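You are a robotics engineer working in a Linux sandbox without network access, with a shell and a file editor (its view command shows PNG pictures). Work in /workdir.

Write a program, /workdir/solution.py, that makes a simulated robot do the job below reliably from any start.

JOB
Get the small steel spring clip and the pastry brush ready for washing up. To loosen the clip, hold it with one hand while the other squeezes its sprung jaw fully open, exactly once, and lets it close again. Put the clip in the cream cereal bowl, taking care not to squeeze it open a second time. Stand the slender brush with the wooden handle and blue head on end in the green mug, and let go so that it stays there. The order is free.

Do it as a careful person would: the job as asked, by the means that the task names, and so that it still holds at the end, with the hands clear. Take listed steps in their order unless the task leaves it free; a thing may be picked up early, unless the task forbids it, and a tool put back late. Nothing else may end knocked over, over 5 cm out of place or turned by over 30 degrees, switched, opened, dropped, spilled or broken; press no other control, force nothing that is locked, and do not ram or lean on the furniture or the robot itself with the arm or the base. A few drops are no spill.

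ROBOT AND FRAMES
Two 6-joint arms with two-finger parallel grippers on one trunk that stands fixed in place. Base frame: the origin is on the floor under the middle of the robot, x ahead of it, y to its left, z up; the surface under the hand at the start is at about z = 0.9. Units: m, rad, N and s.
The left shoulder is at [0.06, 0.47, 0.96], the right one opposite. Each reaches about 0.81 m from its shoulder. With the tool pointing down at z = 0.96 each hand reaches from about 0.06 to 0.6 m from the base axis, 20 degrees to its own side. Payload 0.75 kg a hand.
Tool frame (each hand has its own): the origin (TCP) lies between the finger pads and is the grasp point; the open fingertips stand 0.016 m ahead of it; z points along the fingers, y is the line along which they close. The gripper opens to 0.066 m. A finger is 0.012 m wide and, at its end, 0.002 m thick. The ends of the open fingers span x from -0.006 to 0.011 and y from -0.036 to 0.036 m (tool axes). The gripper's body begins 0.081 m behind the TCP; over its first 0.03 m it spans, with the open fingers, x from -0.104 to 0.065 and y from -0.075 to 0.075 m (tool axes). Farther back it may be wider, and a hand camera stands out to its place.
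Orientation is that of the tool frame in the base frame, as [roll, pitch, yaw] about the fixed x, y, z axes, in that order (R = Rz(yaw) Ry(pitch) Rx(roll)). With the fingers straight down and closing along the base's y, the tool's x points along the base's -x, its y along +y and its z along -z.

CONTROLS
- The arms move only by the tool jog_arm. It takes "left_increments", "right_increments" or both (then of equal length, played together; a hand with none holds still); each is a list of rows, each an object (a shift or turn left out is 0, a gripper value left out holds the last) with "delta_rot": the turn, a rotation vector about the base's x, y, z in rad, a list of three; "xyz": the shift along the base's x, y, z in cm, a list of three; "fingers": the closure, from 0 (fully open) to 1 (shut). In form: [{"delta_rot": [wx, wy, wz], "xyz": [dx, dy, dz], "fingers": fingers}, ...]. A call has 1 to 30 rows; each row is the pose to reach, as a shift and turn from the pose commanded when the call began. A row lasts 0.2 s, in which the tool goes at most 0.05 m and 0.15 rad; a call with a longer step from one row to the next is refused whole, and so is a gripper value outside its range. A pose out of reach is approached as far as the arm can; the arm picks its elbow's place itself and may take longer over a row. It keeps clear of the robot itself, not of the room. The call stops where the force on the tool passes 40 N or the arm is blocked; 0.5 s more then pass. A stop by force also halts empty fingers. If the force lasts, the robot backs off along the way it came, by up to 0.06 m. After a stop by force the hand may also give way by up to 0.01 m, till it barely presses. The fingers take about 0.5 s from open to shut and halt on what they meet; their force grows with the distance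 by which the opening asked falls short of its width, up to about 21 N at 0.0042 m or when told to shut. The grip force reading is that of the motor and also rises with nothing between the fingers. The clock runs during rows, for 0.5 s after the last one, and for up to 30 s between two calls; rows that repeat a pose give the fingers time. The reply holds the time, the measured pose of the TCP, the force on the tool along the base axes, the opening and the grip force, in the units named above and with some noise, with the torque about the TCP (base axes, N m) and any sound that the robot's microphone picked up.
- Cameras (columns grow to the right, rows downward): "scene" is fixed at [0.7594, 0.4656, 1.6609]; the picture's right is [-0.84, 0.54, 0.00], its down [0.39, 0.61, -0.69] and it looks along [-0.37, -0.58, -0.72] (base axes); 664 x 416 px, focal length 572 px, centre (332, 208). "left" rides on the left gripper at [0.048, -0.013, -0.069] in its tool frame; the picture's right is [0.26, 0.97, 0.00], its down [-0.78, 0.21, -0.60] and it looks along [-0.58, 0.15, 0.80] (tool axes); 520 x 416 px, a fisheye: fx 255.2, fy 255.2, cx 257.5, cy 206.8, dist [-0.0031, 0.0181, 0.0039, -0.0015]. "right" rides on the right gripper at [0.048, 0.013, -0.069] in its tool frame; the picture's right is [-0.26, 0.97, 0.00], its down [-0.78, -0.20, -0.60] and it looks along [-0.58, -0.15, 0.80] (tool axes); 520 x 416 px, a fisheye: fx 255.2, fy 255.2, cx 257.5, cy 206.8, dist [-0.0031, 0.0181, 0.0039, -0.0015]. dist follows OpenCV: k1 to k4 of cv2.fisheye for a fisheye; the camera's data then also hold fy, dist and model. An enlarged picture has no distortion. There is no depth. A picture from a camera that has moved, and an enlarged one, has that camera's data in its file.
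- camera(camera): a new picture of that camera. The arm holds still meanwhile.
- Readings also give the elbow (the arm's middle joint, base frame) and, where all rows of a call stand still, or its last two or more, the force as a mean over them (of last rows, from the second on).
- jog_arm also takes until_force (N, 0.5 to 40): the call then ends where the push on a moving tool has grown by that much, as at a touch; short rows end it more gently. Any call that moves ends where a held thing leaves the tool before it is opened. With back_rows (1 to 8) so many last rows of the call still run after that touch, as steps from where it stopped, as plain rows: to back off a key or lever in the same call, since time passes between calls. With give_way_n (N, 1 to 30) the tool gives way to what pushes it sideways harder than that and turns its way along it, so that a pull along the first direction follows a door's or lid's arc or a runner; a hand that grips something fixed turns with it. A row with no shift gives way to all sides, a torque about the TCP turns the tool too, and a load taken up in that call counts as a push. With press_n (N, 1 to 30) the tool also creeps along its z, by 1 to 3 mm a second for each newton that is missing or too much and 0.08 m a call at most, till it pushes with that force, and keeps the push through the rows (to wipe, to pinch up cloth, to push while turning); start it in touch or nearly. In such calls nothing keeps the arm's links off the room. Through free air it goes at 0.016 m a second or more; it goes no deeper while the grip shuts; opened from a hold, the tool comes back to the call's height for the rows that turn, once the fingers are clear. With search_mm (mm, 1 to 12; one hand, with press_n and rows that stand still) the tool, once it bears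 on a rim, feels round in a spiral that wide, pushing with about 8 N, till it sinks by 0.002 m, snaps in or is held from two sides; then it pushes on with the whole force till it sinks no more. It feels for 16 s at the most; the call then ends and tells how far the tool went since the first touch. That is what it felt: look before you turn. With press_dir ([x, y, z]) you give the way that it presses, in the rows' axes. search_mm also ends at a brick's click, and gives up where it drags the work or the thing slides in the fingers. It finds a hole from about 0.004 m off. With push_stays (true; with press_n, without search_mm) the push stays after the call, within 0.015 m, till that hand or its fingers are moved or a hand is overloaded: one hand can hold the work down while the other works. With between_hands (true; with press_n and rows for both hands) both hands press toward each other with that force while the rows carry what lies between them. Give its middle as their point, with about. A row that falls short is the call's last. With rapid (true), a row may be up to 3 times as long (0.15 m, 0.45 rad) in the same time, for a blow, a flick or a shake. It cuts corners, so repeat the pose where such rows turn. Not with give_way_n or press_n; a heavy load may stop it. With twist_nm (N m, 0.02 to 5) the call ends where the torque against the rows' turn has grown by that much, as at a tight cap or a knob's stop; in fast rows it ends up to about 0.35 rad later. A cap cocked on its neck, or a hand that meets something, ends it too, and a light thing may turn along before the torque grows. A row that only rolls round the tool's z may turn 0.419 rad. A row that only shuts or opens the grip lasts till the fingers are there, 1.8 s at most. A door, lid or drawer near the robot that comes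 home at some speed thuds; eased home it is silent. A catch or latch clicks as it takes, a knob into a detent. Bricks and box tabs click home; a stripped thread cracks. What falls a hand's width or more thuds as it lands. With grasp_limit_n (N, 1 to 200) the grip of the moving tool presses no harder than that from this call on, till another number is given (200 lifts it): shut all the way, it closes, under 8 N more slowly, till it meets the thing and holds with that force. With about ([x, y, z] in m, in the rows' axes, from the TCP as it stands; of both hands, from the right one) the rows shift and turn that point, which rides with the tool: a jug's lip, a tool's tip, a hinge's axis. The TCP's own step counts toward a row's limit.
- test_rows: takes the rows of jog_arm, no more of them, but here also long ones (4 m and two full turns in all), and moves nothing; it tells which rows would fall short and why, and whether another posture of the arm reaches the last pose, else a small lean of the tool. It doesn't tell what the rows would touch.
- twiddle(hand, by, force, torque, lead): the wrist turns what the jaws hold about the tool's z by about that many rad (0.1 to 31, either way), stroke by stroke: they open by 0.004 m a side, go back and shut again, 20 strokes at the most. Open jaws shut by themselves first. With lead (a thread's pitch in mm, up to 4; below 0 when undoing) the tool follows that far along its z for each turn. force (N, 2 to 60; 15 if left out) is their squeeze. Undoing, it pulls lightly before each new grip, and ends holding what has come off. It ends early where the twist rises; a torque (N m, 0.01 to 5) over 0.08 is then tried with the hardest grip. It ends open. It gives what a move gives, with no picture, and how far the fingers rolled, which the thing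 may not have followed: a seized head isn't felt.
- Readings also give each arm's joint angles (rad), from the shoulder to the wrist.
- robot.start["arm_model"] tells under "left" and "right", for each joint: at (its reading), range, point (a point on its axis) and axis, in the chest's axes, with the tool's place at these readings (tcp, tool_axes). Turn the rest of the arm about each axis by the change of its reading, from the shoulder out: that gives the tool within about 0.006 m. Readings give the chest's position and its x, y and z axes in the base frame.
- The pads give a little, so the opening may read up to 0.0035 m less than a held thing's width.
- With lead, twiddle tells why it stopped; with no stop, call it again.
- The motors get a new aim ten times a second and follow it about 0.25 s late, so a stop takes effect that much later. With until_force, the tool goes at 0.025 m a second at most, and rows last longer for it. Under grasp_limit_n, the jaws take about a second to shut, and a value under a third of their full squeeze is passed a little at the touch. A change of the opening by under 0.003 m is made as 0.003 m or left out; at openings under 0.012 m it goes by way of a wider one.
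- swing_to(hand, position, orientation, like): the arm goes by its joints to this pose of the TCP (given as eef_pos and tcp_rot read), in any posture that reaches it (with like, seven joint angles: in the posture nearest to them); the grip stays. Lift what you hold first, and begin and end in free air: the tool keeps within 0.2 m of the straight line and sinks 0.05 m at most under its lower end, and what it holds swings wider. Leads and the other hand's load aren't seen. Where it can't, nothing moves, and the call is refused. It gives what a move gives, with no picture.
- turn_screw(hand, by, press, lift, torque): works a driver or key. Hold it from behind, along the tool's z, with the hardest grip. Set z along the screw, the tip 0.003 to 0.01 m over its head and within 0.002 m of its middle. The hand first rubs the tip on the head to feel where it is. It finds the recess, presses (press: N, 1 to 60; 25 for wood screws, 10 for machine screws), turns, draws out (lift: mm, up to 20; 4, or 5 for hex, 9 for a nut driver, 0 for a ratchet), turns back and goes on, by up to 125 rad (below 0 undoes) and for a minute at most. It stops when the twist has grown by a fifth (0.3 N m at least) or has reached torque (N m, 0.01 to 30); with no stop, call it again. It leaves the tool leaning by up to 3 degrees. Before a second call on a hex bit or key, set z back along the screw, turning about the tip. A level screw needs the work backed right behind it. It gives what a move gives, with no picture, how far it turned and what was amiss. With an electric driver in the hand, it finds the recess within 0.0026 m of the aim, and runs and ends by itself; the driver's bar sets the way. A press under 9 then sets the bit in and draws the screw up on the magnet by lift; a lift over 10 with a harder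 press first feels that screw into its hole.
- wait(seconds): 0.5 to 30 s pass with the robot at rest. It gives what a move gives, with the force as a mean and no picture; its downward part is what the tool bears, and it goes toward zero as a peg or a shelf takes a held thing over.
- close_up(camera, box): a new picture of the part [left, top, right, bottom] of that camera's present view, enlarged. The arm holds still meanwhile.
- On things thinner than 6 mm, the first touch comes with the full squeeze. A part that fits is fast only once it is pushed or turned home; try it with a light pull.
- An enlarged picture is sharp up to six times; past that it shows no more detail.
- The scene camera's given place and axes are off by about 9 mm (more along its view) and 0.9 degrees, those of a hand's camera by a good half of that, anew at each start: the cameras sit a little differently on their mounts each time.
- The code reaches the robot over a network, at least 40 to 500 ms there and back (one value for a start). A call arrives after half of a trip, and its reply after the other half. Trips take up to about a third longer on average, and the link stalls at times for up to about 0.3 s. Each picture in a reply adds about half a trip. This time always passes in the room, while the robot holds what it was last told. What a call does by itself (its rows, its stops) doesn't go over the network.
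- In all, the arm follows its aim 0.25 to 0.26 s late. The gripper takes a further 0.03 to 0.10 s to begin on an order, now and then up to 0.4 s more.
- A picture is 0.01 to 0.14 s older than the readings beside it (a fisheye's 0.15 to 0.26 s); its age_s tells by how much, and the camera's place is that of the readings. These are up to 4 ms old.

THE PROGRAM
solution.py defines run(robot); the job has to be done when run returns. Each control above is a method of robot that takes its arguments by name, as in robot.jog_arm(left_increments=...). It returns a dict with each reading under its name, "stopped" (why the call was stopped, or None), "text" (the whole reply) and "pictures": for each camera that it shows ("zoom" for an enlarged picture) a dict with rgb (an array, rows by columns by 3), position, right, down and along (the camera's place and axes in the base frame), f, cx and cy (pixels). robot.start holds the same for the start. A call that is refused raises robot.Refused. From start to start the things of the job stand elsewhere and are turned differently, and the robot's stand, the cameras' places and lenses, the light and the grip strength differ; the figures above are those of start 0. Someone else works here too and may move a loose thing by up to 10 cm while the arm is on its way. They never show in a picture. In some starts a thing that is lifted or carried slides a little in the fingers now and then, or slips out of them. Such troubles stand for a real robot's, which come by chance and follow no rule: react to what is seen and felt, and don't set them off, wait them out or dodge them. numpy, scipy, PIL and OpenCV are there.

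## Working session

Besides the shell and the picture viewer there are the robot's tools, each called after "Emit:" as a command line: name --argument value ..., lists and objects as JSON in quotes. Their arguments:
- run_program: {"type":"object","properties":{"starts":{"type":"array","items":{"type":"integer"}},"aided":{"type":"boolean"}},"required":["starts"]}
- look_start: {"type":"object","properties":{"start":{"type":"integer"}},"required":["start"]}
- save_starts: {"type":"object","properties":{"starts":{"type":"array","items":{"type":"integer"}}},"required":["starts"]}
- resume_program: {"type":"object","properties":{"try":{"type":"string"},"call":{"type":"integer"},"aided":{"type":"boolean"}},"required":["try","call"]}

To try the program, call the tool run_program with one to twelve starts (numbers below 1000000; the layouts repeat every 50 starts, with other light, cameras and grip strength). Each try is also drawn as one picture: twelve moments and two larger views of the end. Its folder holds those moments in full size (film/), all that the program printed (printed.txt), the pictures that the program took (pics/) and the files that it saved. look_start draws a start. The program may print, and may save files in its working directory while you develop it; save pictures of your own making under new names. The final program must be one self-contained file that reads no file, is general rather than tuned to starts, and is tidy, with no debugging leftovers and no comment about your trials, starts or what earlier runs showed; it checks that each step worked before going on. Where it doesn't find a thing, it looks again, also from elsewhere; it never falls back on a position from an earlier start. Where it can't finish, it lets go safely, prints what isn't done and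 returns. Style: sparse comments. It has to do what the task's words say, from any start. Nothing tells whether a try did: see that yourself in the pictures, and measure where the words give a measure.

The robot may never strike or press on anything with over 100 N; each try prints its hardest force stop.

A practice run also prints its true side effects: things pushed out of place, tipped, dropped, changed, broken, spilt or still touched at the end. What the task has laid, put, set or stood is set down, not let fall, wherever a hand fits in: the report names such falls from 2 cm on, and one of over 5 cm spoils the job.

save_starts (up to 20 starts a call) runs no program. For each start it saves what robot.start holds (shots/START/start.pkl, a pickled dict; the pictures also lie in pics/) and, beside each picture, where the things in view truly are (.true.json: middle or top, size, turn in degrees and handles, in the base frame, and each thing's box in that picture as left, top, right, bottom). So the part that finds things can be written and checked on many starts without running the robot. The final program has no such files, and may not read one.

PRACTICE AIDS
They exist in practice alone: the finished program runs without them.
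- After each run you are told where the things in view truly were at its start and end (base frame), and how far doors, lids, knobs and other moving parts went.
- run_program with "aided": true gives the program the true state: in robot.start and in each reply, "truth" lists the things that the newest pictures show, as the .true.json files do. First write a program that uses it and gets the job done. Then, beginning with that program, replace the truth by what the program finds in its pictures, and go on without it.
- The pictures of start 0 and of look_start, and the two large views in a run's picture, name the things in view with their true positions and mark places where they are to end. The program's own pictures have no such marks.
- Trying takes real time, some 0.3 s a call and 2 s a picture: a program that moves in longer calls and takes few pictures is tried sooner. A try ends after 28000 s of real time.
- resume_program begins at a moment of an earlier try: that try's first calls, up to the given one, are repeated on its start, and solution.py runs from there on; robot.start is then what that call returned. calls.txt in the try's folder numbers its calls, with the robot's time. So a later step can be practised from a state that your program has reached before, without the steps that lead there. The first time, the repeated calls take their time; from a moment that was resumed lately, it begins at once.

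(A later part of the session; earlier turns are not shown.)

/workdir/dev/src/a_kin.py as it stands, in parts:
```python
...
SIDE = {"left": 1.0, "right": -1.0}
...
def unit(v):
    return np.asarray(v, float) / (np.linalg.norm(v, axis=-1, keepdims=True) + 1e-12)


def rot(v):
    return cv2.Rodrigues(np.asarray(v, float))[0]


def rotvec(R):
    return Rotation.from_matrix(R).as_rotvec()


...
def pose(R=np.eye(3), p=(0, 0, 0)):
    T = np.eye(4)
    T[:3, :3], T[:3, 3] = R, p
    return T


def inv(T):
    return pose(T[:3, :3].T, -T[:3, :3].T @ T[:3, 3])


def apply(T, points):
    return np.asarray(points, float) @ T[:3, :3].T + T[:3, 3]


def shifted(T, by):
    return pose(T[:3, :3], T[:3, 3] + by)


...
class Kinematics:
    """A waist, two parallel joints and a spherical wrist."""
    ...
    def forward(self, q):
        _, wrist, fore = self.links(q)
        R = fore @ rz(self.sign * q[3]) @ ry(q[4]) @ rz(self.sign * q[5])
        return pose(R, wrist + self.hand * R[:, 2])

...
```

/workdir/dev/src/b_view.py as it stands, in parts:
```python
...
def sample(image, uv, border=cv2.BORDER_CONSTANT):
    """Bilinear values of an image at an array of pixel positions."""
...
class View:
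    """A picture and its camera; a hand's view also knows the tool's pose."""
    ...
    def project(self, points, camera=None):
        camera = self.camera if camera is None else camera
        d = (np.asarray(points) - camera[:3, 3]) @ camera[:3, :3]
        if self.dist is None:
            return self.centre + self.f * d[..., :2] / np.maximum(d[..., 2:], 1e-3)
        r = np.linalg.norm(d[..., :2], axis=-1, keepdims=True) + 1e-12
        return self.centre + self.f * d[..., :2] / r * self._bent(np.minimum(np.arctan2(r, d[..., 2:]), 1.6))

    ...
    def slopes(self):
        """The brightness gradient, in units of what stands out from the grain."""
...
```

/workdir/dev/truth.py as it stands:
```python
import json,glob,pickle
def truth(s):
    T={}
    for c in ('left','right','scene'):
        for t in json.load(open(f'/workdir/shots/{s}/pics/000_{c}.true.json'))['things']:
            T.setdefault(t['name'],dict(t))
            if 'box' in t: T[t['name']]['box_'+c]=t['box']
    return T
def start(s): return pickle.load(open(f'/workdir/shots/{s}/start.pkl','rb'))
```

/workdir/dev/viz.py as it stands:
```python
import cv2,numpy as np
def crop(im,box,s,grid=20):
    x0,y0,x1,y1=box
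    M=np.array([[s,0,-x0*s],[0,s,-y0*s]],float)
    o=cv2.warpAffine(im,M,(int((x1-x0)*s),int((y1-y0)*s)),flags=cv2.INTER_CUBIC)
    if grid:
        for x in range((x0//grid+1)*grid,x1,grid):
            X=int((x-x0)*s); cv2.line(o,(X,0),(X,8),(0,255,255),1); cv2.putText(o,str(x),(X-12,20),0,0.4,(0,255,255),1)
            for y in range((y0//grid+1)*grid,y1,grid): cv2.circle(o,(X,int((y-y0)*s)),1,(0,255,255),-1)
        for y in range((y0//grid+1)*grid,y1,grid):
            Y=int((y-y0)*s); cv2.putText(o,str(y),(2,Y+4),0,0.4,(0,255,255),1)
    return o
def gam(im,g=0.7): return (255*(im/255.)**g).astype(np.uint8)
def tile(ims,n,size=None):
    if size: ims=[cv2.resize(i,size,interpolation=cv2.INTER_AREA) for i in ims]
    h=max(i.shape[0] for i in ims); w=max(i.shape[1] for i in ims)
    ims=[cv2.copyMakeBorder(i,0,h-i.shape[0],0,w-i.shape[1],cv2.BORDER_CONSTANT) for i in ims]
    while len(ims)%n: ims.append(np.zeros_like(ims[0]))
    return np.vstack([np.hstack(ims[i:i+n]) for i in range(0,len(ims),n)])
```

View /workdir/dev/v.png

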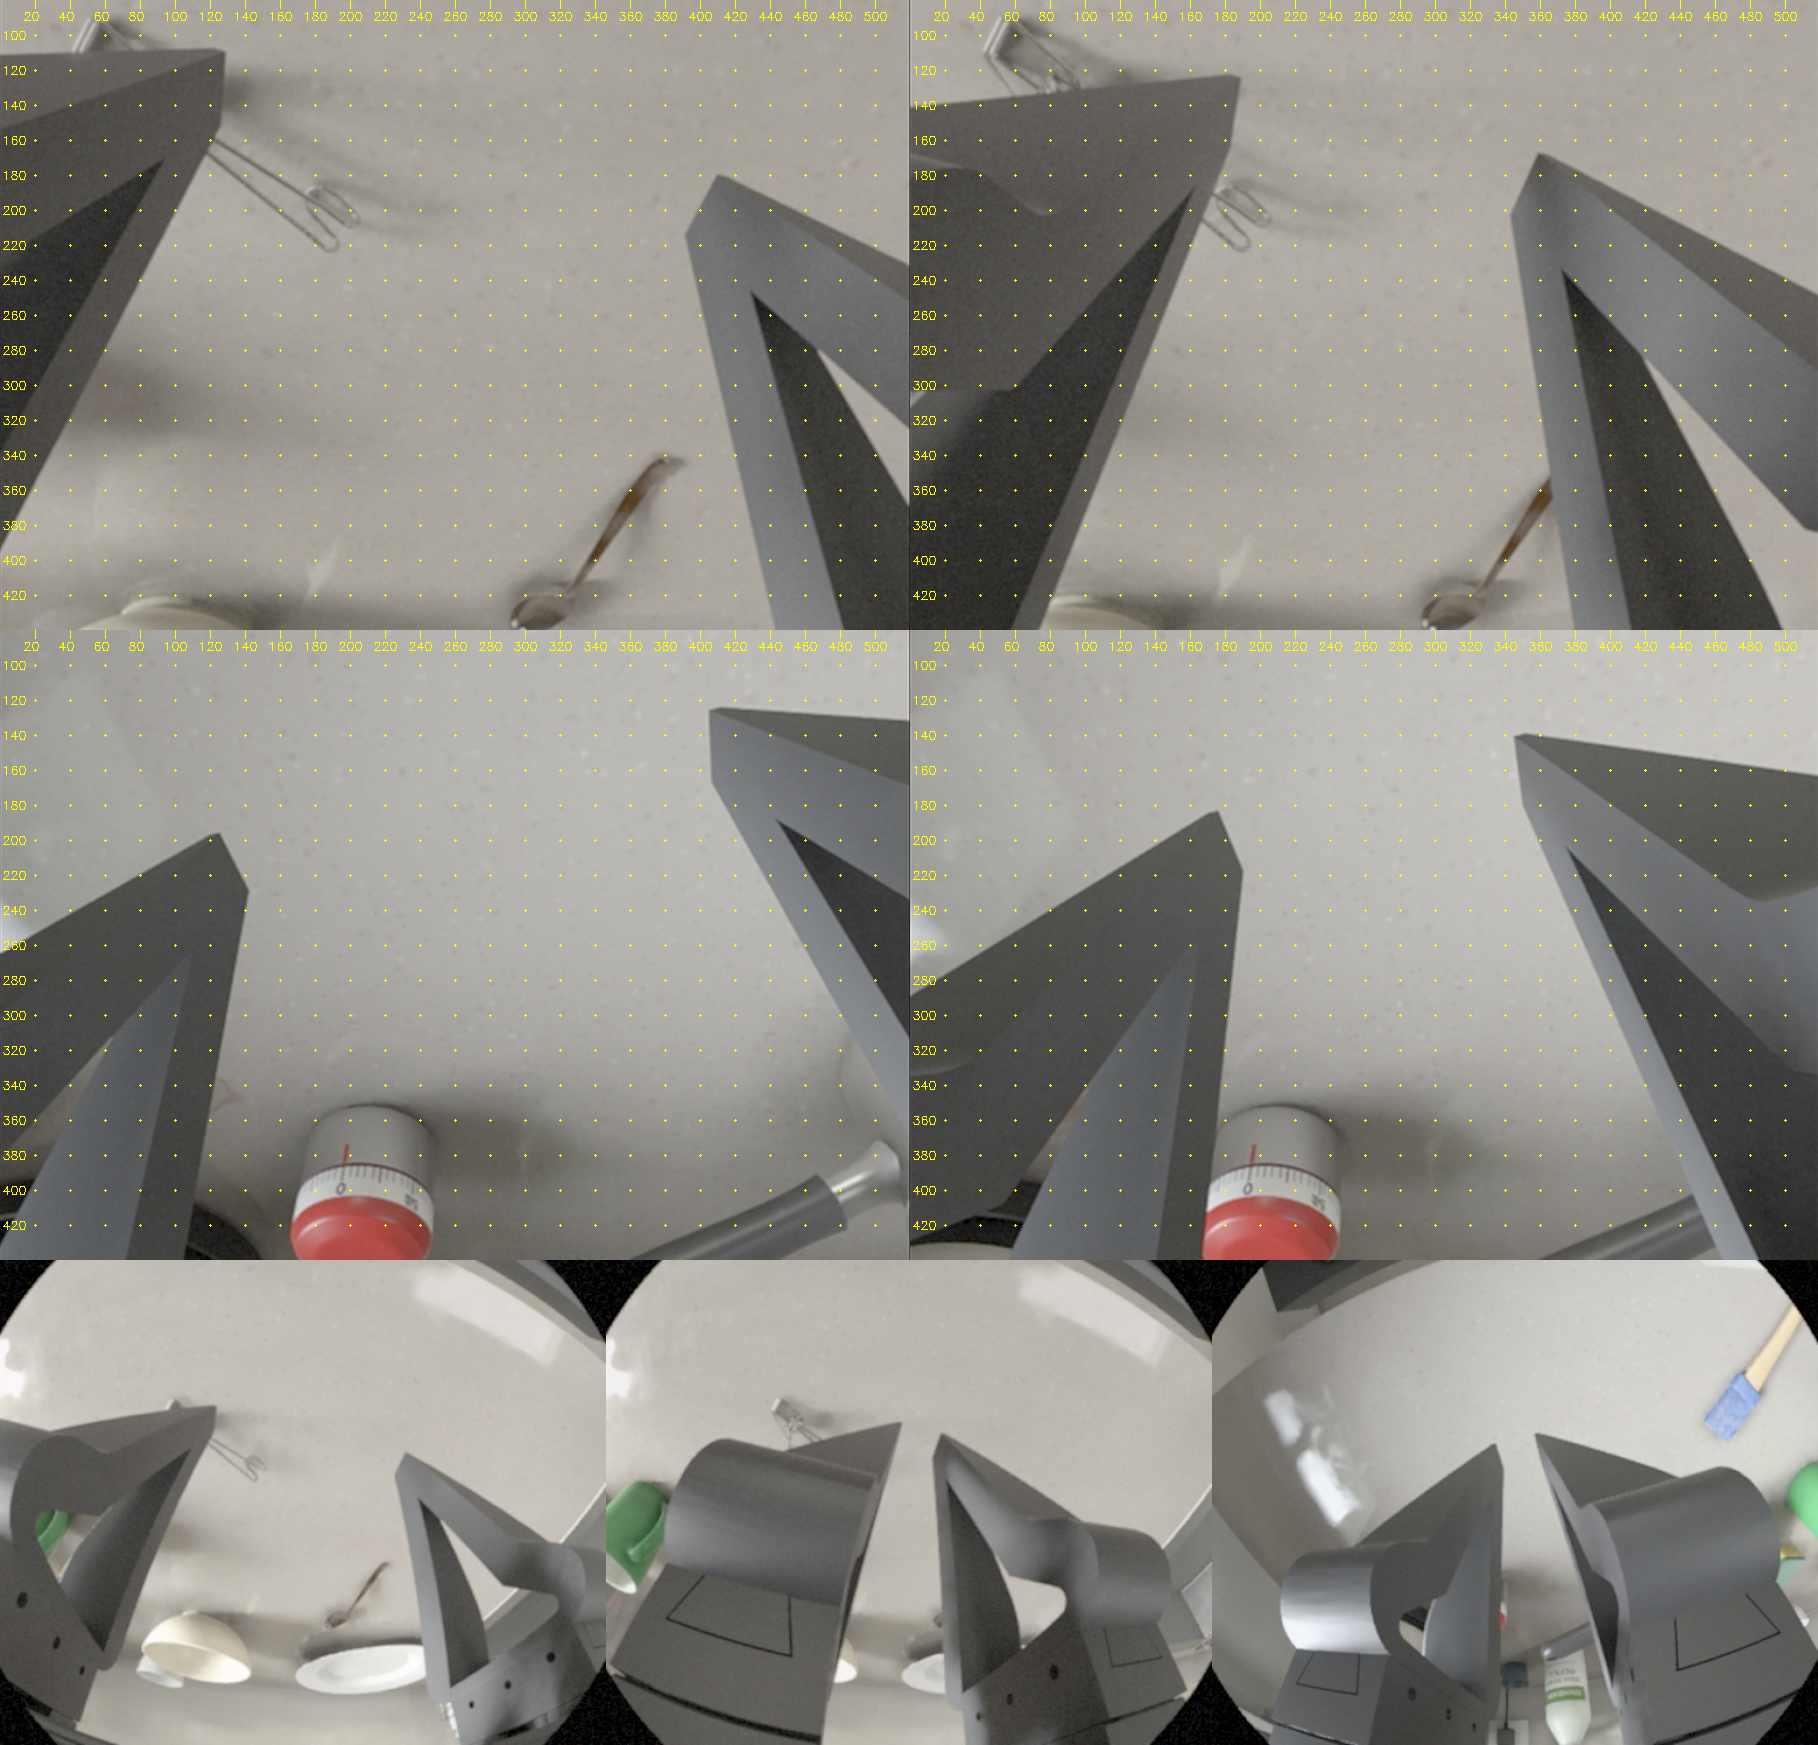

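```bash
cd /workdir/dev; cat > fing.py <<'E'
from wirefit import *
st,log=pickle.load(open('../runs/005_start8/log.pkl','rb'))
# nominal mounts
for h in SIDE:
    Cs=[]
    for s in (19,32,13):
        for e in pickle.load(open(f'../runs/006_start{s}/log.pkl','rb'))[1]:
            if e[0]=='zoom' and e[2]==h:
                r=e[5]; Cs.append(inv(pose(Rotation.from_euler('xyz',r[h+'_tcp_rot']).as_matrix(),r[h+'_eef_pos']))@View(e[4]['pictures']['zoom']).camera)
    print(h,np.round(np.mean(Cs,0)[:3].T,4).tolist(),np.std(Cs,0)[:3,3]*1e3)
Z=[e for e in log if e[0]=='zoom' and e[1]=='finger']
obs={0:(65.9,{-1:[(128.3,109.5),(125.5,151),(94,170),(0,111),(0,395)],1:[(410.5,180),(391.5,214.5),(429,246),(519,232),(443,439)]}),
1:(40,{-1:[(189,124.5),(183,164.5),(163,186),(0,141),(74,439)],1:[(359,167),(343,203),(372.5,234),(518,248),(381,439)]}),
5:(65.9,{-1:[(125.5,196),(142,229),None,(0,265),(106,439)],1:[(405,125.5),(407,166),(443.5,188),(519,132),(519,366)]}),
6:(40,{-1:[(176,183),(190.5,217),None,(0,289),(178,340)],1:[(345,141),(350.5,180),(374,203),(518,163),(466,439)]})}
vs={}
for i in obs:
    e=Z[i];h=e[2];r=e[5]; v=View(e[4]['pictures']['zoom']); v.camera=inv(pose(Rotation.from_euler('xyz',r[h+'_tcp_rot']).as_matrix(),r[h+'_eef_pos']))@v.camera; vs[i]=v
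def res(x):
    r=[]; hw,yp,hy,hz,ry_,ex,ey,th=x[12:]
    for i,(w,o) in obs.items():
        c=x[:6] if i<5 else x[6:12]; v=vs[i]; C=pose(rot(np.radians(c[3:]))@v.camera[:3,:3],v.camera[:3,3]+c[:3]/1e3)
        for s,p in o.items():
            P=np.array([[2.5+hw,yp,16],[2.5-hw,yp,16],[2.5,hy,hz],[2.5+hw,yp+th,16],[2.5+ex,ry_,-24],[2.5-ex,ey,-24]]); P[:,1]=s*(P[:,1]+w/2); u=v.project(P/1e3,C)
            for k in range(3):
                if p[k]: r+=list(u[k]-p[k])
            for a,b,q in ((3,4,p[3]),(1,5,p[4])):
                t=unit(u[b]-u[a]); r.append((q-u[a])@[-t[1],t[0]])
    return np.r_[r,x[3:6]/0.6,x[9:12]/0.6,(th-1.2)*3]
s=least_squares(res,np.r_[np.zeros(12),5,0,0,0,10,15,0,1]); print(s.x[:6],s.x[6:12],s.x[12:],np.abs(s.fun).max())
E
python3 fing.py
```

```text
left [[0.2559, 0.9667, -0.0001], [-0.7758, 0.2053, -0.5967], [-0.5768, 0.1528, 0.8025], [0.0477, -0.0127, -0.0706]] [0.34 0.4  0.3 ]
right [[-0.2561, 0.9667, -0.0], [-0.7756, -0.2055, -0.5968], [-0.5769, -0.1528, 0.8024], [0.0478, 0.0126, -0.0701]] [0.54 0.57 0.27]
[-1.63 -1.5  -3.92  0.37 -1.8   0.18] [ 2.19 -4.32 -3.55 -0.8  -1.35 -0.13] [ 5.07  0.48  1.82 -3.39 15.09 15.75  3.33  1.11] 2.999084597762876
```

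```bash
cd /workdir/dev; sed -i 's|x\[3:6\]/0.6,x\[9:12\]/0.6|x[3:6]/[0.6,0.01,0.6],x[9:12]/[0.6,0.01,0.6]|' fing.py; python3 fing.py | tail -1
cat > src/c_hand.py <<'E'

# ------------------------------------------------------ the hand and its camera

OPENING = 0.066
TIP = np.array([0.0025, 0.0, 0.016])  # the middle of the fingertips in the tool frame
MOUNT = {hand: pose(Rotation.from_matrix(np.array([[0.256 * s, 0.9667, 0.0], [-0.7757, 0.2054 * s, -0.5967],
                                                   [-0.5768, 0.1528 * s, 0.8024]]).T).as_matrix(),
                    [0.0478, -0.0127 * s, -0.0704]) for hand, s in SIDE.items()}
# Cross sections of a finger: z, half width, inner and outer face.
FINGER = np.array([[16, 5.0, 0.5, 1.6], [-24, 15.5, 3.2, 15.0], [-38, 19.5, 4.0, 20.0]]) / 1000
KNUCKLE = np.array([[-38, 19.5, 4.0, 20.0], [-46, 29.0, 4.0, 22.0], [-54, 31.0, 4.0, 24.0],
                    [-62, 24.0, 4.0, 26.0]]) / 1000


def finger_corners(sections, width, side):
    return np.array([[TIP[0] + e * half, side * (width / 2 + y), z]
                     for z, half, inner, outer in sections for e in (1, -1) for y in (inner, outer)])


def hide(view, points, margin):
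    """Marks what lies behind a convex part as not in view."""
    if np.all((points - view.camera[:3, 3]) @ view.camera[:3, 2] > 0.004):
        mix = np.linspace(0, 1, 5)[:, None, None, None]
        dense = (mix * points[None, :, None] + (1 - mix) * points[None, None]).reshape(-1, 3)
        hull = cv2.convexHull(np.clip(view.project(dense), -5000, 5000).astype(np.int32))
        cv2.fillConvexPoly(view.free, hull, 0)
        cv2.polylines(view.free, [hull], True, 0, 2 * margin + 1)


def finger_outline(width):
    points, tangents = [], []
    for side in (1, -1):
        c = finger_corners(FINGER, width, side)
        for a, b, count in ((c[1], c[5], 14), (c[0], c[2], 10), (c[2], c[6], 14)):
            points += [a + t * (b - a) for t in np.linspace(0.08, 0.85, count)]
            tangents += [unit(b - a)] * count
    return np.array(points), np.array(tangents)


def normals(view, points, tangents, camera=None):
    t = unit(view.project(points + 0.001 * tangents, camera) - view.project(points, camera))
    return np.stack([-t[..., 1], t[..., 0]], -1)


def nearest_edges(view, uv, n, reach):
    """Offset and strength of the clearest edge along each normal."""
    s = np.arange(-reach, reach + 0.1, 0.25)
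    t = np.c_[n[:, 1], -n[:, 0]]
    at = uv[:, None] + n[:, None] * s[None, :, None]
    g = np.mean([sample(view.slopes(), at + k * t[:, None]) for k in (-2, -1, 0, 1, 2)], 0)
    g = ndimage.gaussian_filter1d(np.abs((g * n[:, None]).sum(-1)), 2, axis=1)
    best = np.argmax(g * (1 - 0.5 * (s / reach) ** 2), 1)
    return s[best], np.tanh(g[np.arange(len(uv)), best])


def fit_mount(view, hand, width):
    """Where the camera sits on the hand, from the outline of the open fingers."""
    points, tangents = finger_outline(width)
    n = normals(view, points, tangents, MOUNT[hand])
    blur = view.f / 200
    soft = cv2.GaussianBlur(view.slopes(), (0, 0), blur) * blur
    steps = np.arange(-0.014, 0.0141, 0.001)
    shifts = np.stack(np.meshgrid(steps, steps, steps), -1).reshape(-1, 3)
    g = sample(soft, view.project(points[None] - shifts[:, None], MOUNT[hand]))
    x = np.r_[shifts[np.argmax(np.tanh(np.abs((g * n).sum(-1))).mean(1))], 0, 0, 0]

    def mount(x):
        return pose(rot(x[3:]) @ MOUNT[hand][:3, :3], MOUNT[hand][:3, 3] + x[:3])

    for reach in (6, 4, 2.5):
        uv = view.project(points, mount(x))
        offset, weight = nearest_edges(view, uv, n, reach)
        x = least_squares(lambda x: np.r_[weight * (((view.project(points, mount(x)) - uv) * n).sum(1) - offset),
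                                          x[3:] / [0.006, 0.001, 0.006]],
                          x, loss="soft_l1", f_scale=0.7, x_scale=0.001).x
    offset, weight = nearest_edges(view, view.project(points, mount(x)), n, 3)
    agree = ((np.abs(offset) < 1.3) & (weight > 0.35)).reshape(2, -1).mean(1)
    return mount(x), agree.min()

E
cat > lib.py <<'E'
import glob,pickle,sys,time
for _f in sorted(glob.glob('/workdir/dev/src/*.py')): exec(compile(open(_f).read(),_f,'exec'))
from viz import crop,gam,tile
from truth import truth,start
np.set_printoptions(precision=2,suppress=True,linewidth=170)
E
python3 - <<'E'
from lib import *
for h in SIDE:
    X=[]
    for s in range(50):
        v=View(start(s)['pictures'][h]); M,q=fit_mount(v,h,0.0659)
        X.append(np.r_[1e3*(M[:3,3]-MOUNT[h][:3,3]),np.degrees(rotvec(M[:3,:3]@MOUNT[h][:3,:3].T)),q])
    X=np.array(X); ok=X[:,6]>0.5; print(h,X[:,6]); print(X[ok].mean(0),X[ok].std(0),np.abs(X[ok]).max(0))
E
```

```text
[-3.61 -0.7  -6.86  0.86 -0.    0.37] [ 0.6  -5.01 -5.96 -1.18  0.   -0.29] [ 5.08  0.86  1.88 -4.56 13.37 15.23  2.96  1.09] 2.828521791939723
left [1.   1.   1.   0.97 1.   0.97 0.95 0.92 0.97 1.   0.97 0.97 1.   1.   0.95 0.95 1.   0.89 0.92 0.97 1.   1.   1.   1.   1.   1.   0.97 1.   0.95 0.97 1.   0.97 0.95
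 1.   1.   1.   0.97 1.   0.95 0.97 0.95 0.97 1.   1.   1.   0.89 1.   0.87 1.   1.  ]
[-0.3   0.7   0.14  0.15 -0.03 -0.13  0.98] [3.84 3.78 5.29 0.23 0.01 0.25 0.03] [ 9.11 11.17 12.25  1.1   0.05  0.71  1.  ]
right [1.   0.84 0.97 0.95 0.92 0.92 0.92 1.   1.   1.   1.   1.   1.   0.92 0.97 0.97 1.   1.   1.   0.97 1.   1.   0.92 1.   0.89 1.   0.89 0.79 1.   1.   0.95 1.   0.89
 0.95 0.97 0.95 1.   0.97 1.   1.   0.97 1.   0.97 0.87 0.97 0.95 0.95 0.92 1.   1.  ]
[-0.87  0.34 -0.19 -0.2  -0.03  0.19  0.96] [4.54 3.29 4.99 0.22 0.02 0.25 0.05] [11.78 11.01 13.69  0.91  0.13  0.79  1.  ]
```

```bash
cd /workdir/dev; sed -i 's|np.arange(-0.014, 0.0141, 0.001)|np.arange(-0.018, 0.0181, 0.0012)|' src/c_hand.py; cat > err2.py <<'E'
from lib import *
np.set_printoptions(formatter={'float':lambda x:f'{x:5.1f}'})
D=pickle.load(open('err1.pkl','rb'))
for s0 in (19,32,13):
  for h0 in SIDE:
    st=start(s0); Mt,q=fit_mount(View(st['pictures'][h0]),h0,0.0659); K=Kinematics(st['arm_model'][h0],np.array(st['chest position']))
    R=[]
    for s,h,T0,T,sc,C,M,q in D:
        if (s,h)!=(s0,h0) or sc<0.4: continue
        M=C@inv(MOUNT[h]); R.append((M,T0,inv(T)@C,q,sc))
    # constant rotation about the TCP, constant shift, model scale
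    def res(x,show=False):
        r=[]
        for M,T0,Cc,q,sc in R:
            C=pose(rot(np.radians(x[:3]))@M[:3,:3],M[:3,3]+x[3:6]/1e3)@Mt
            A=inv(C)@T0; B=inv(Cc); mid=[0.015,0,0.01]; a=apply(A,mid); b=apply(B,mid)*x[6]; d=np.linalg.norm(a)
            e=1e3*(b-a); dep=e@unit(a); lat=C[:3,:3]@(e-dep*unit(a)); w=np.degrees(C[:3,:3]@rotvec(B[:3,:3]@A[:3,:3].T))
            r+=[*(lat/(d*10)),dep/(d/0.14)**2,*(w/(d/0.14)/[1,1,.4])]
            if show: print(f'   {d:.2f}',q,lat,f'{dep:5.1f}',w)
        return np.array(r)
    o=least_squares(res,np.r_[np.zeros(6),1],loss='soft_l1'); r=res(o.x).reshape(-1,7)
    print(s0,h0,len(R),1e3*(Mt[:3,3]-MOUNT[h0][:3,3]),'rot',o.x[:3],'shift',o.x[3:6],f'scale {o.x[6]:.3f}',np.median(np.abs(r),0)*1.5)
    if (s0,h0)==(19,'left'): res(o.x,True)
E
python3 err2.py
```

```text
19 left 20 [ -4.3   4.4  10.4] rot [ -2.3   1.9   2.3] shift [  0.2  -0.0  -3.9] scale 1.017 [  0.8   0.8   0.2   1.2   0.9   0.6   0.8]
   0.12 [  1.2   0.7   0.9  -0.2   1.7  -2.5] [ -0.2  -0.6  -0.1]  -1.8 [ -2.4   0.1   0.5]
   0.13 [  1.1   0.8   0.6  -0.0   1.9  -2.0] [ -0.7  -0.3   0.1]  -1.1 [ -0.9   0.5   0.5]
   0.11 [  1.1   0.6   1.1  -0.1   1.4  -1.2] [ -0.6   0.2  -0.2]  -0.6 [  0.5  -0.2  -0.0]
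   0.13 [  1.0   0.5   1.2   0.1   1.3  -0.8] [ -0.8   1.5  -1.1]  -0.0 [  0.0   0.2  -0.4]
   0.14 [  0.9   0.7   0.8   0.3   1.7  -0.1] [ -1.2   1.7  -0.8]   0.8 [  0.2  -0.0   0.0]
   0.13 [  1.2   0.5   1.2  -0.4   1.3   0.9] [ -0.0  -1.5   0.0]  -2.9 [ -0.1  -0.2  -0.3]
   0.13 [  0.9   0.6   1.1   0.1   1.4   1.2] [ -0.2   1.0  -0.1]   8.6 [  0.7  -0.3  -0.2]
   0.11 [  1.1   0.5   1.2  -0.2   1.3   2.1] [  2.5  -0.3   0.9]  12.8 [ -0.9   0.4   0.1]
   0.11 [  1.0   0.5   1.2  -0.0   1.3   2.7] [ -0.7  -0.7  -0.2]  -0.1 [ -2.4   0.4  -0.1]
   0.14 [  1.1   0.7   0.7  -0.1   1.8  -2.9] [  0.0  -0.7  -0.2]  -0.7 [  0.4   0.8  -0.1]
   0.29 [  0.9   0.3   0.9   0.2   1.7  -2.8] [  0.9  -0.3  -0.1]  -1.7 [ -1.6  -0.2   1.6]
   0.20 [  0.7   0.5   1.0   0.5   1.6  -2.2] [  0.4   1.1  -0.8]  -2.6 [ -0.5   0.1   0.3]
   0.28 [  0.9   0.2   1.1   0.1   1.5  -1.4] [  1.9  -0.5   0.3]   0.3 [ -0.1  -0.2   1.0]
   0.31 [  1.6   0.3   1.2  -0.7   1.7  -0.2] [  4.5  -2.5   4.5]  20.0 [  1.4   5.3  -2.7]
   0.28 [  1.1   0.4   0.9  -0.1   1.7   0.1] [  1.3  -0.7   0.7]   1.2 [  1.9   2.5  -0.2]
   0.26 [  1.5   0.4   1.2  -0.6   1.6   1.1] [  3.8   0.9   4.8]  21.8 [  2.7   0.5  -0.1]
   0.22 [  0.7   0.4   1.1   0.4   1.5   1.0] [ -1.4   1.2  -0.4]   0.5 [ -0.9   0.9  -0.0]
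   0.26 [  0.7   0.1   1.4   0.4   1.3   1.6] [ -1.9   2.2  -0.9]   2.5 [  0.7   1.2  -0.5]
   0.22 [  0.9   0.3   1.1   0.1   1.5   2.5] [ -0.5  -0.2   0.0]   0.1 [  0.4   2.0  -0.1]
   0.26 [  1.0   0.5   0.7   0.0   1.8  -3.0] [ -1.5  -1.5   0.1]   1.9 [  1.0   2.0   0.5]
19 right 10 [ -4.4   3.9  -2.2] rot [ -0.5  -2.8   3.9] shift [ -0.5   3.0  -1.6] scale 1.039 [  0.6   0.4   0.2   1.2   0.8   0.9   0.8]
32 left 19 [  1.8   6.6   8.0] rot [  0.3   0.4   1.2] shift [ -1.7   1.3  -1.0] scale 1.043 [  0.7   0.4   0.1   1.5   0.9   0.7   0.5]
32 right 10 [ -4.7  -2.0  -2.9] rot [ -1.0  -2.1   1.4] shift [  1.9  -1.4   0.4] scale 1.075 [  0.3   0.4   0.1   1.1   0.3   0.6   0.7]
13 left 20 [  1.8   1.3  -4.6] rot [ -3.4  -0.2   2.8] shift [ -4.9  -9.0  -0.8] scale 1.035 [  0.6   0.7   0.1   1.2   0.5   0.4   1.4]
13 right 10 [ -1.9  -0.8   4.3] rot [  1.4   1.1   1.2] shift [  2.0  -2.0  -4.9] scale 1.029 [  0.6   0.6   0.4   0.4   0.5   0.4   0.5]
```

```bash
cd /workdir/dev; cat > err3.py <<'E'
from lib import *
np.set_printoptions(formatter={'float':lambda x:f'{x:5.1f}'})
D=pickle.load(open('err1.pkl','rb'))
for s0 in (19,32,13):
  for h0 in SIDE:
    st=start(s0); Mt,q=fit_mount(View(st['pictures'][h0]),h0,0.0659); K=Kinematics(st['arm_model'][h0],np.array(st['chest position']))
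    R=[]
    for s,h,T0,T,sc,C,M,q in D:
        if (s,h)!=(s0,h0) or sc<0.4: continue
        M=C@inv(MOUNT[h]); R.append((M,T0,inv(T)@C,q,sc))
    def res(x,mode):
        r=[]
        for M,T0,Cc,q,sc in R:
            w=np.radians(x[:3])
            if mode==0: Tt=pose(rot(w)@M[:3,:3],M[:3,3]+x[3:6]/1e3+x[7]*np.cross(w,M[:3,3]-T0[:3,3]))
            else: Tt=shifted(K.forward(q+np.radians(np.r_[x[:3],x[7:10]]))@inv(K.forward(q))@M,x[3:6]/1e3)
            C=Tt@Mt
            A=inv(C)@T0; B=inv(Cc); mid=[0.015,0,0.01]; a=apply(A,mid); b=apply(B,mid)*x[6]; d=np.linalg.norm(a)
            e=1e3*(b-a); dep=e@unit(a); lat=C[:3,:3]@(e-dep*unit(a)); w=np.degrees(C[:3,:3]@rotvec(B[:3,:3]@A[:3,:3].T))
            r+=[*(lat/(d*10)),dep/(d/0.14)**2,*(w/(d/0.14)/[1,1,.4])]
        return np.array(r)
    for mode in (0,1):
        o=least_squares(res,np.r_[np.ones(6),1,0,0,0],loss='cauchy',f_scale=2,args=(mode,)); r=res(o.x,mode).reshape(-1,7)
        print(s0,h0,mode,'rot',o.x[:3],'shift',o.x[3:6],f'scale {o.x[6]:.3f}',o.x[7:],np.median(np.abs(r),0)*1.5,round(o.cost))
E
python3 err3.py
```

```text
19 left 0 rot [ -1.9   1.8   2.3] shift [  1.5   0.3  -3.9] scale 1.017 [ -0.5   0.0   0.0] [  0.5   0.7   0.2   0.9   0.9   0.6   0.8] 60
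19 left 1 rot [ -1.9  -0.4  -0.1] shift [ -9.1  -4.0  -7.2] scale 1.028 [  2.2  -0.4   0.4] [  0.4   0.4   0.2   0.9   1.0   0.6   0.8] 54
19 right 0 rot [ -0.7  -3.0   4.0] shift [  1.6   4.6  -0.1] scale 1.040 [  0.5   0.0   0.0] [  0.4   0.2   0.1   1.2   0.8   0.9   0.7] 13
19 right 1 rot [  1.1  -0.7   0.1] shift [  3.8  -0.0  -7.9] scale 1.040 [ -1.8  -0.6  -3.2] [  0.2   0.5   0.1   1.2   0.6   0.7   0.3] 11
32 left 0 rot [  0.4   0.5   1.3] shift [ -2.1   1.5  -1.2] scale 1.043 [  0.9   0.0   0.0] [  0.4   0.4   0.2   1.4   1.0   0.6   0.5] 41
32 left 1 rot [ -1.4   0.6  -0.3] shift [-12.2  -5.2   1.7] scale 1.041 [ -0.0   0.4  -0.2] [  0.3   0.3   0.1   1.6   0.8   0.8   0.5] 40
32 right 0 rot [ -0.9  -1.8   1.4] shift [  0.1  -0.3   0.7] scale 1.076 [ -0.7   0.0   0.0] [  0.5   0.1   0.1   1.0   0.3   0.4   0.7] 11
32 right 1 rot [  2.1  -0.2  -0.3] shift [ 13.7  -5.3  -5.9] scale 1.066 [ -2.3   0.6   0.4] [  0.3   0.2   0.1   0.6   0.3   0.5   0.2] 6
13 left 0 rot [ -3.3  -0.2   2.8] shift [ -5.1  -8.4  -1.0] scale 1.034 [ -0.1   0.0   0.0] [  0.5   0.8   0.1   1.3   0.4   0.4   1.4] 42
13 left 1 rot [ -2.4   0.5  -0.1] shift [-26.1 -10.5   4.2] scale 1.053 [  1.5  -3.0   0.4] [  0.3   0.2   0.0   0.5   0.4   0.5   0.4] 15
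13 right 0 rot [  1.5   1.2   1.2] shift [  1.9  -2.1  -4.9] scale 1.030 [  0.1   0.0   0.0] [  0.6   0.6   0.4   0.5   0.6   0.4   0.5] 17
13 right 1 rot [  0.8  -1.6   1.3] shift [ 12.8  -4.3 -10.1] scale 1.037 [  1.5  -0.5  -0.6] [  0.2   0.5   0.2   0.6   0.6   0.6   0.3] 13
```

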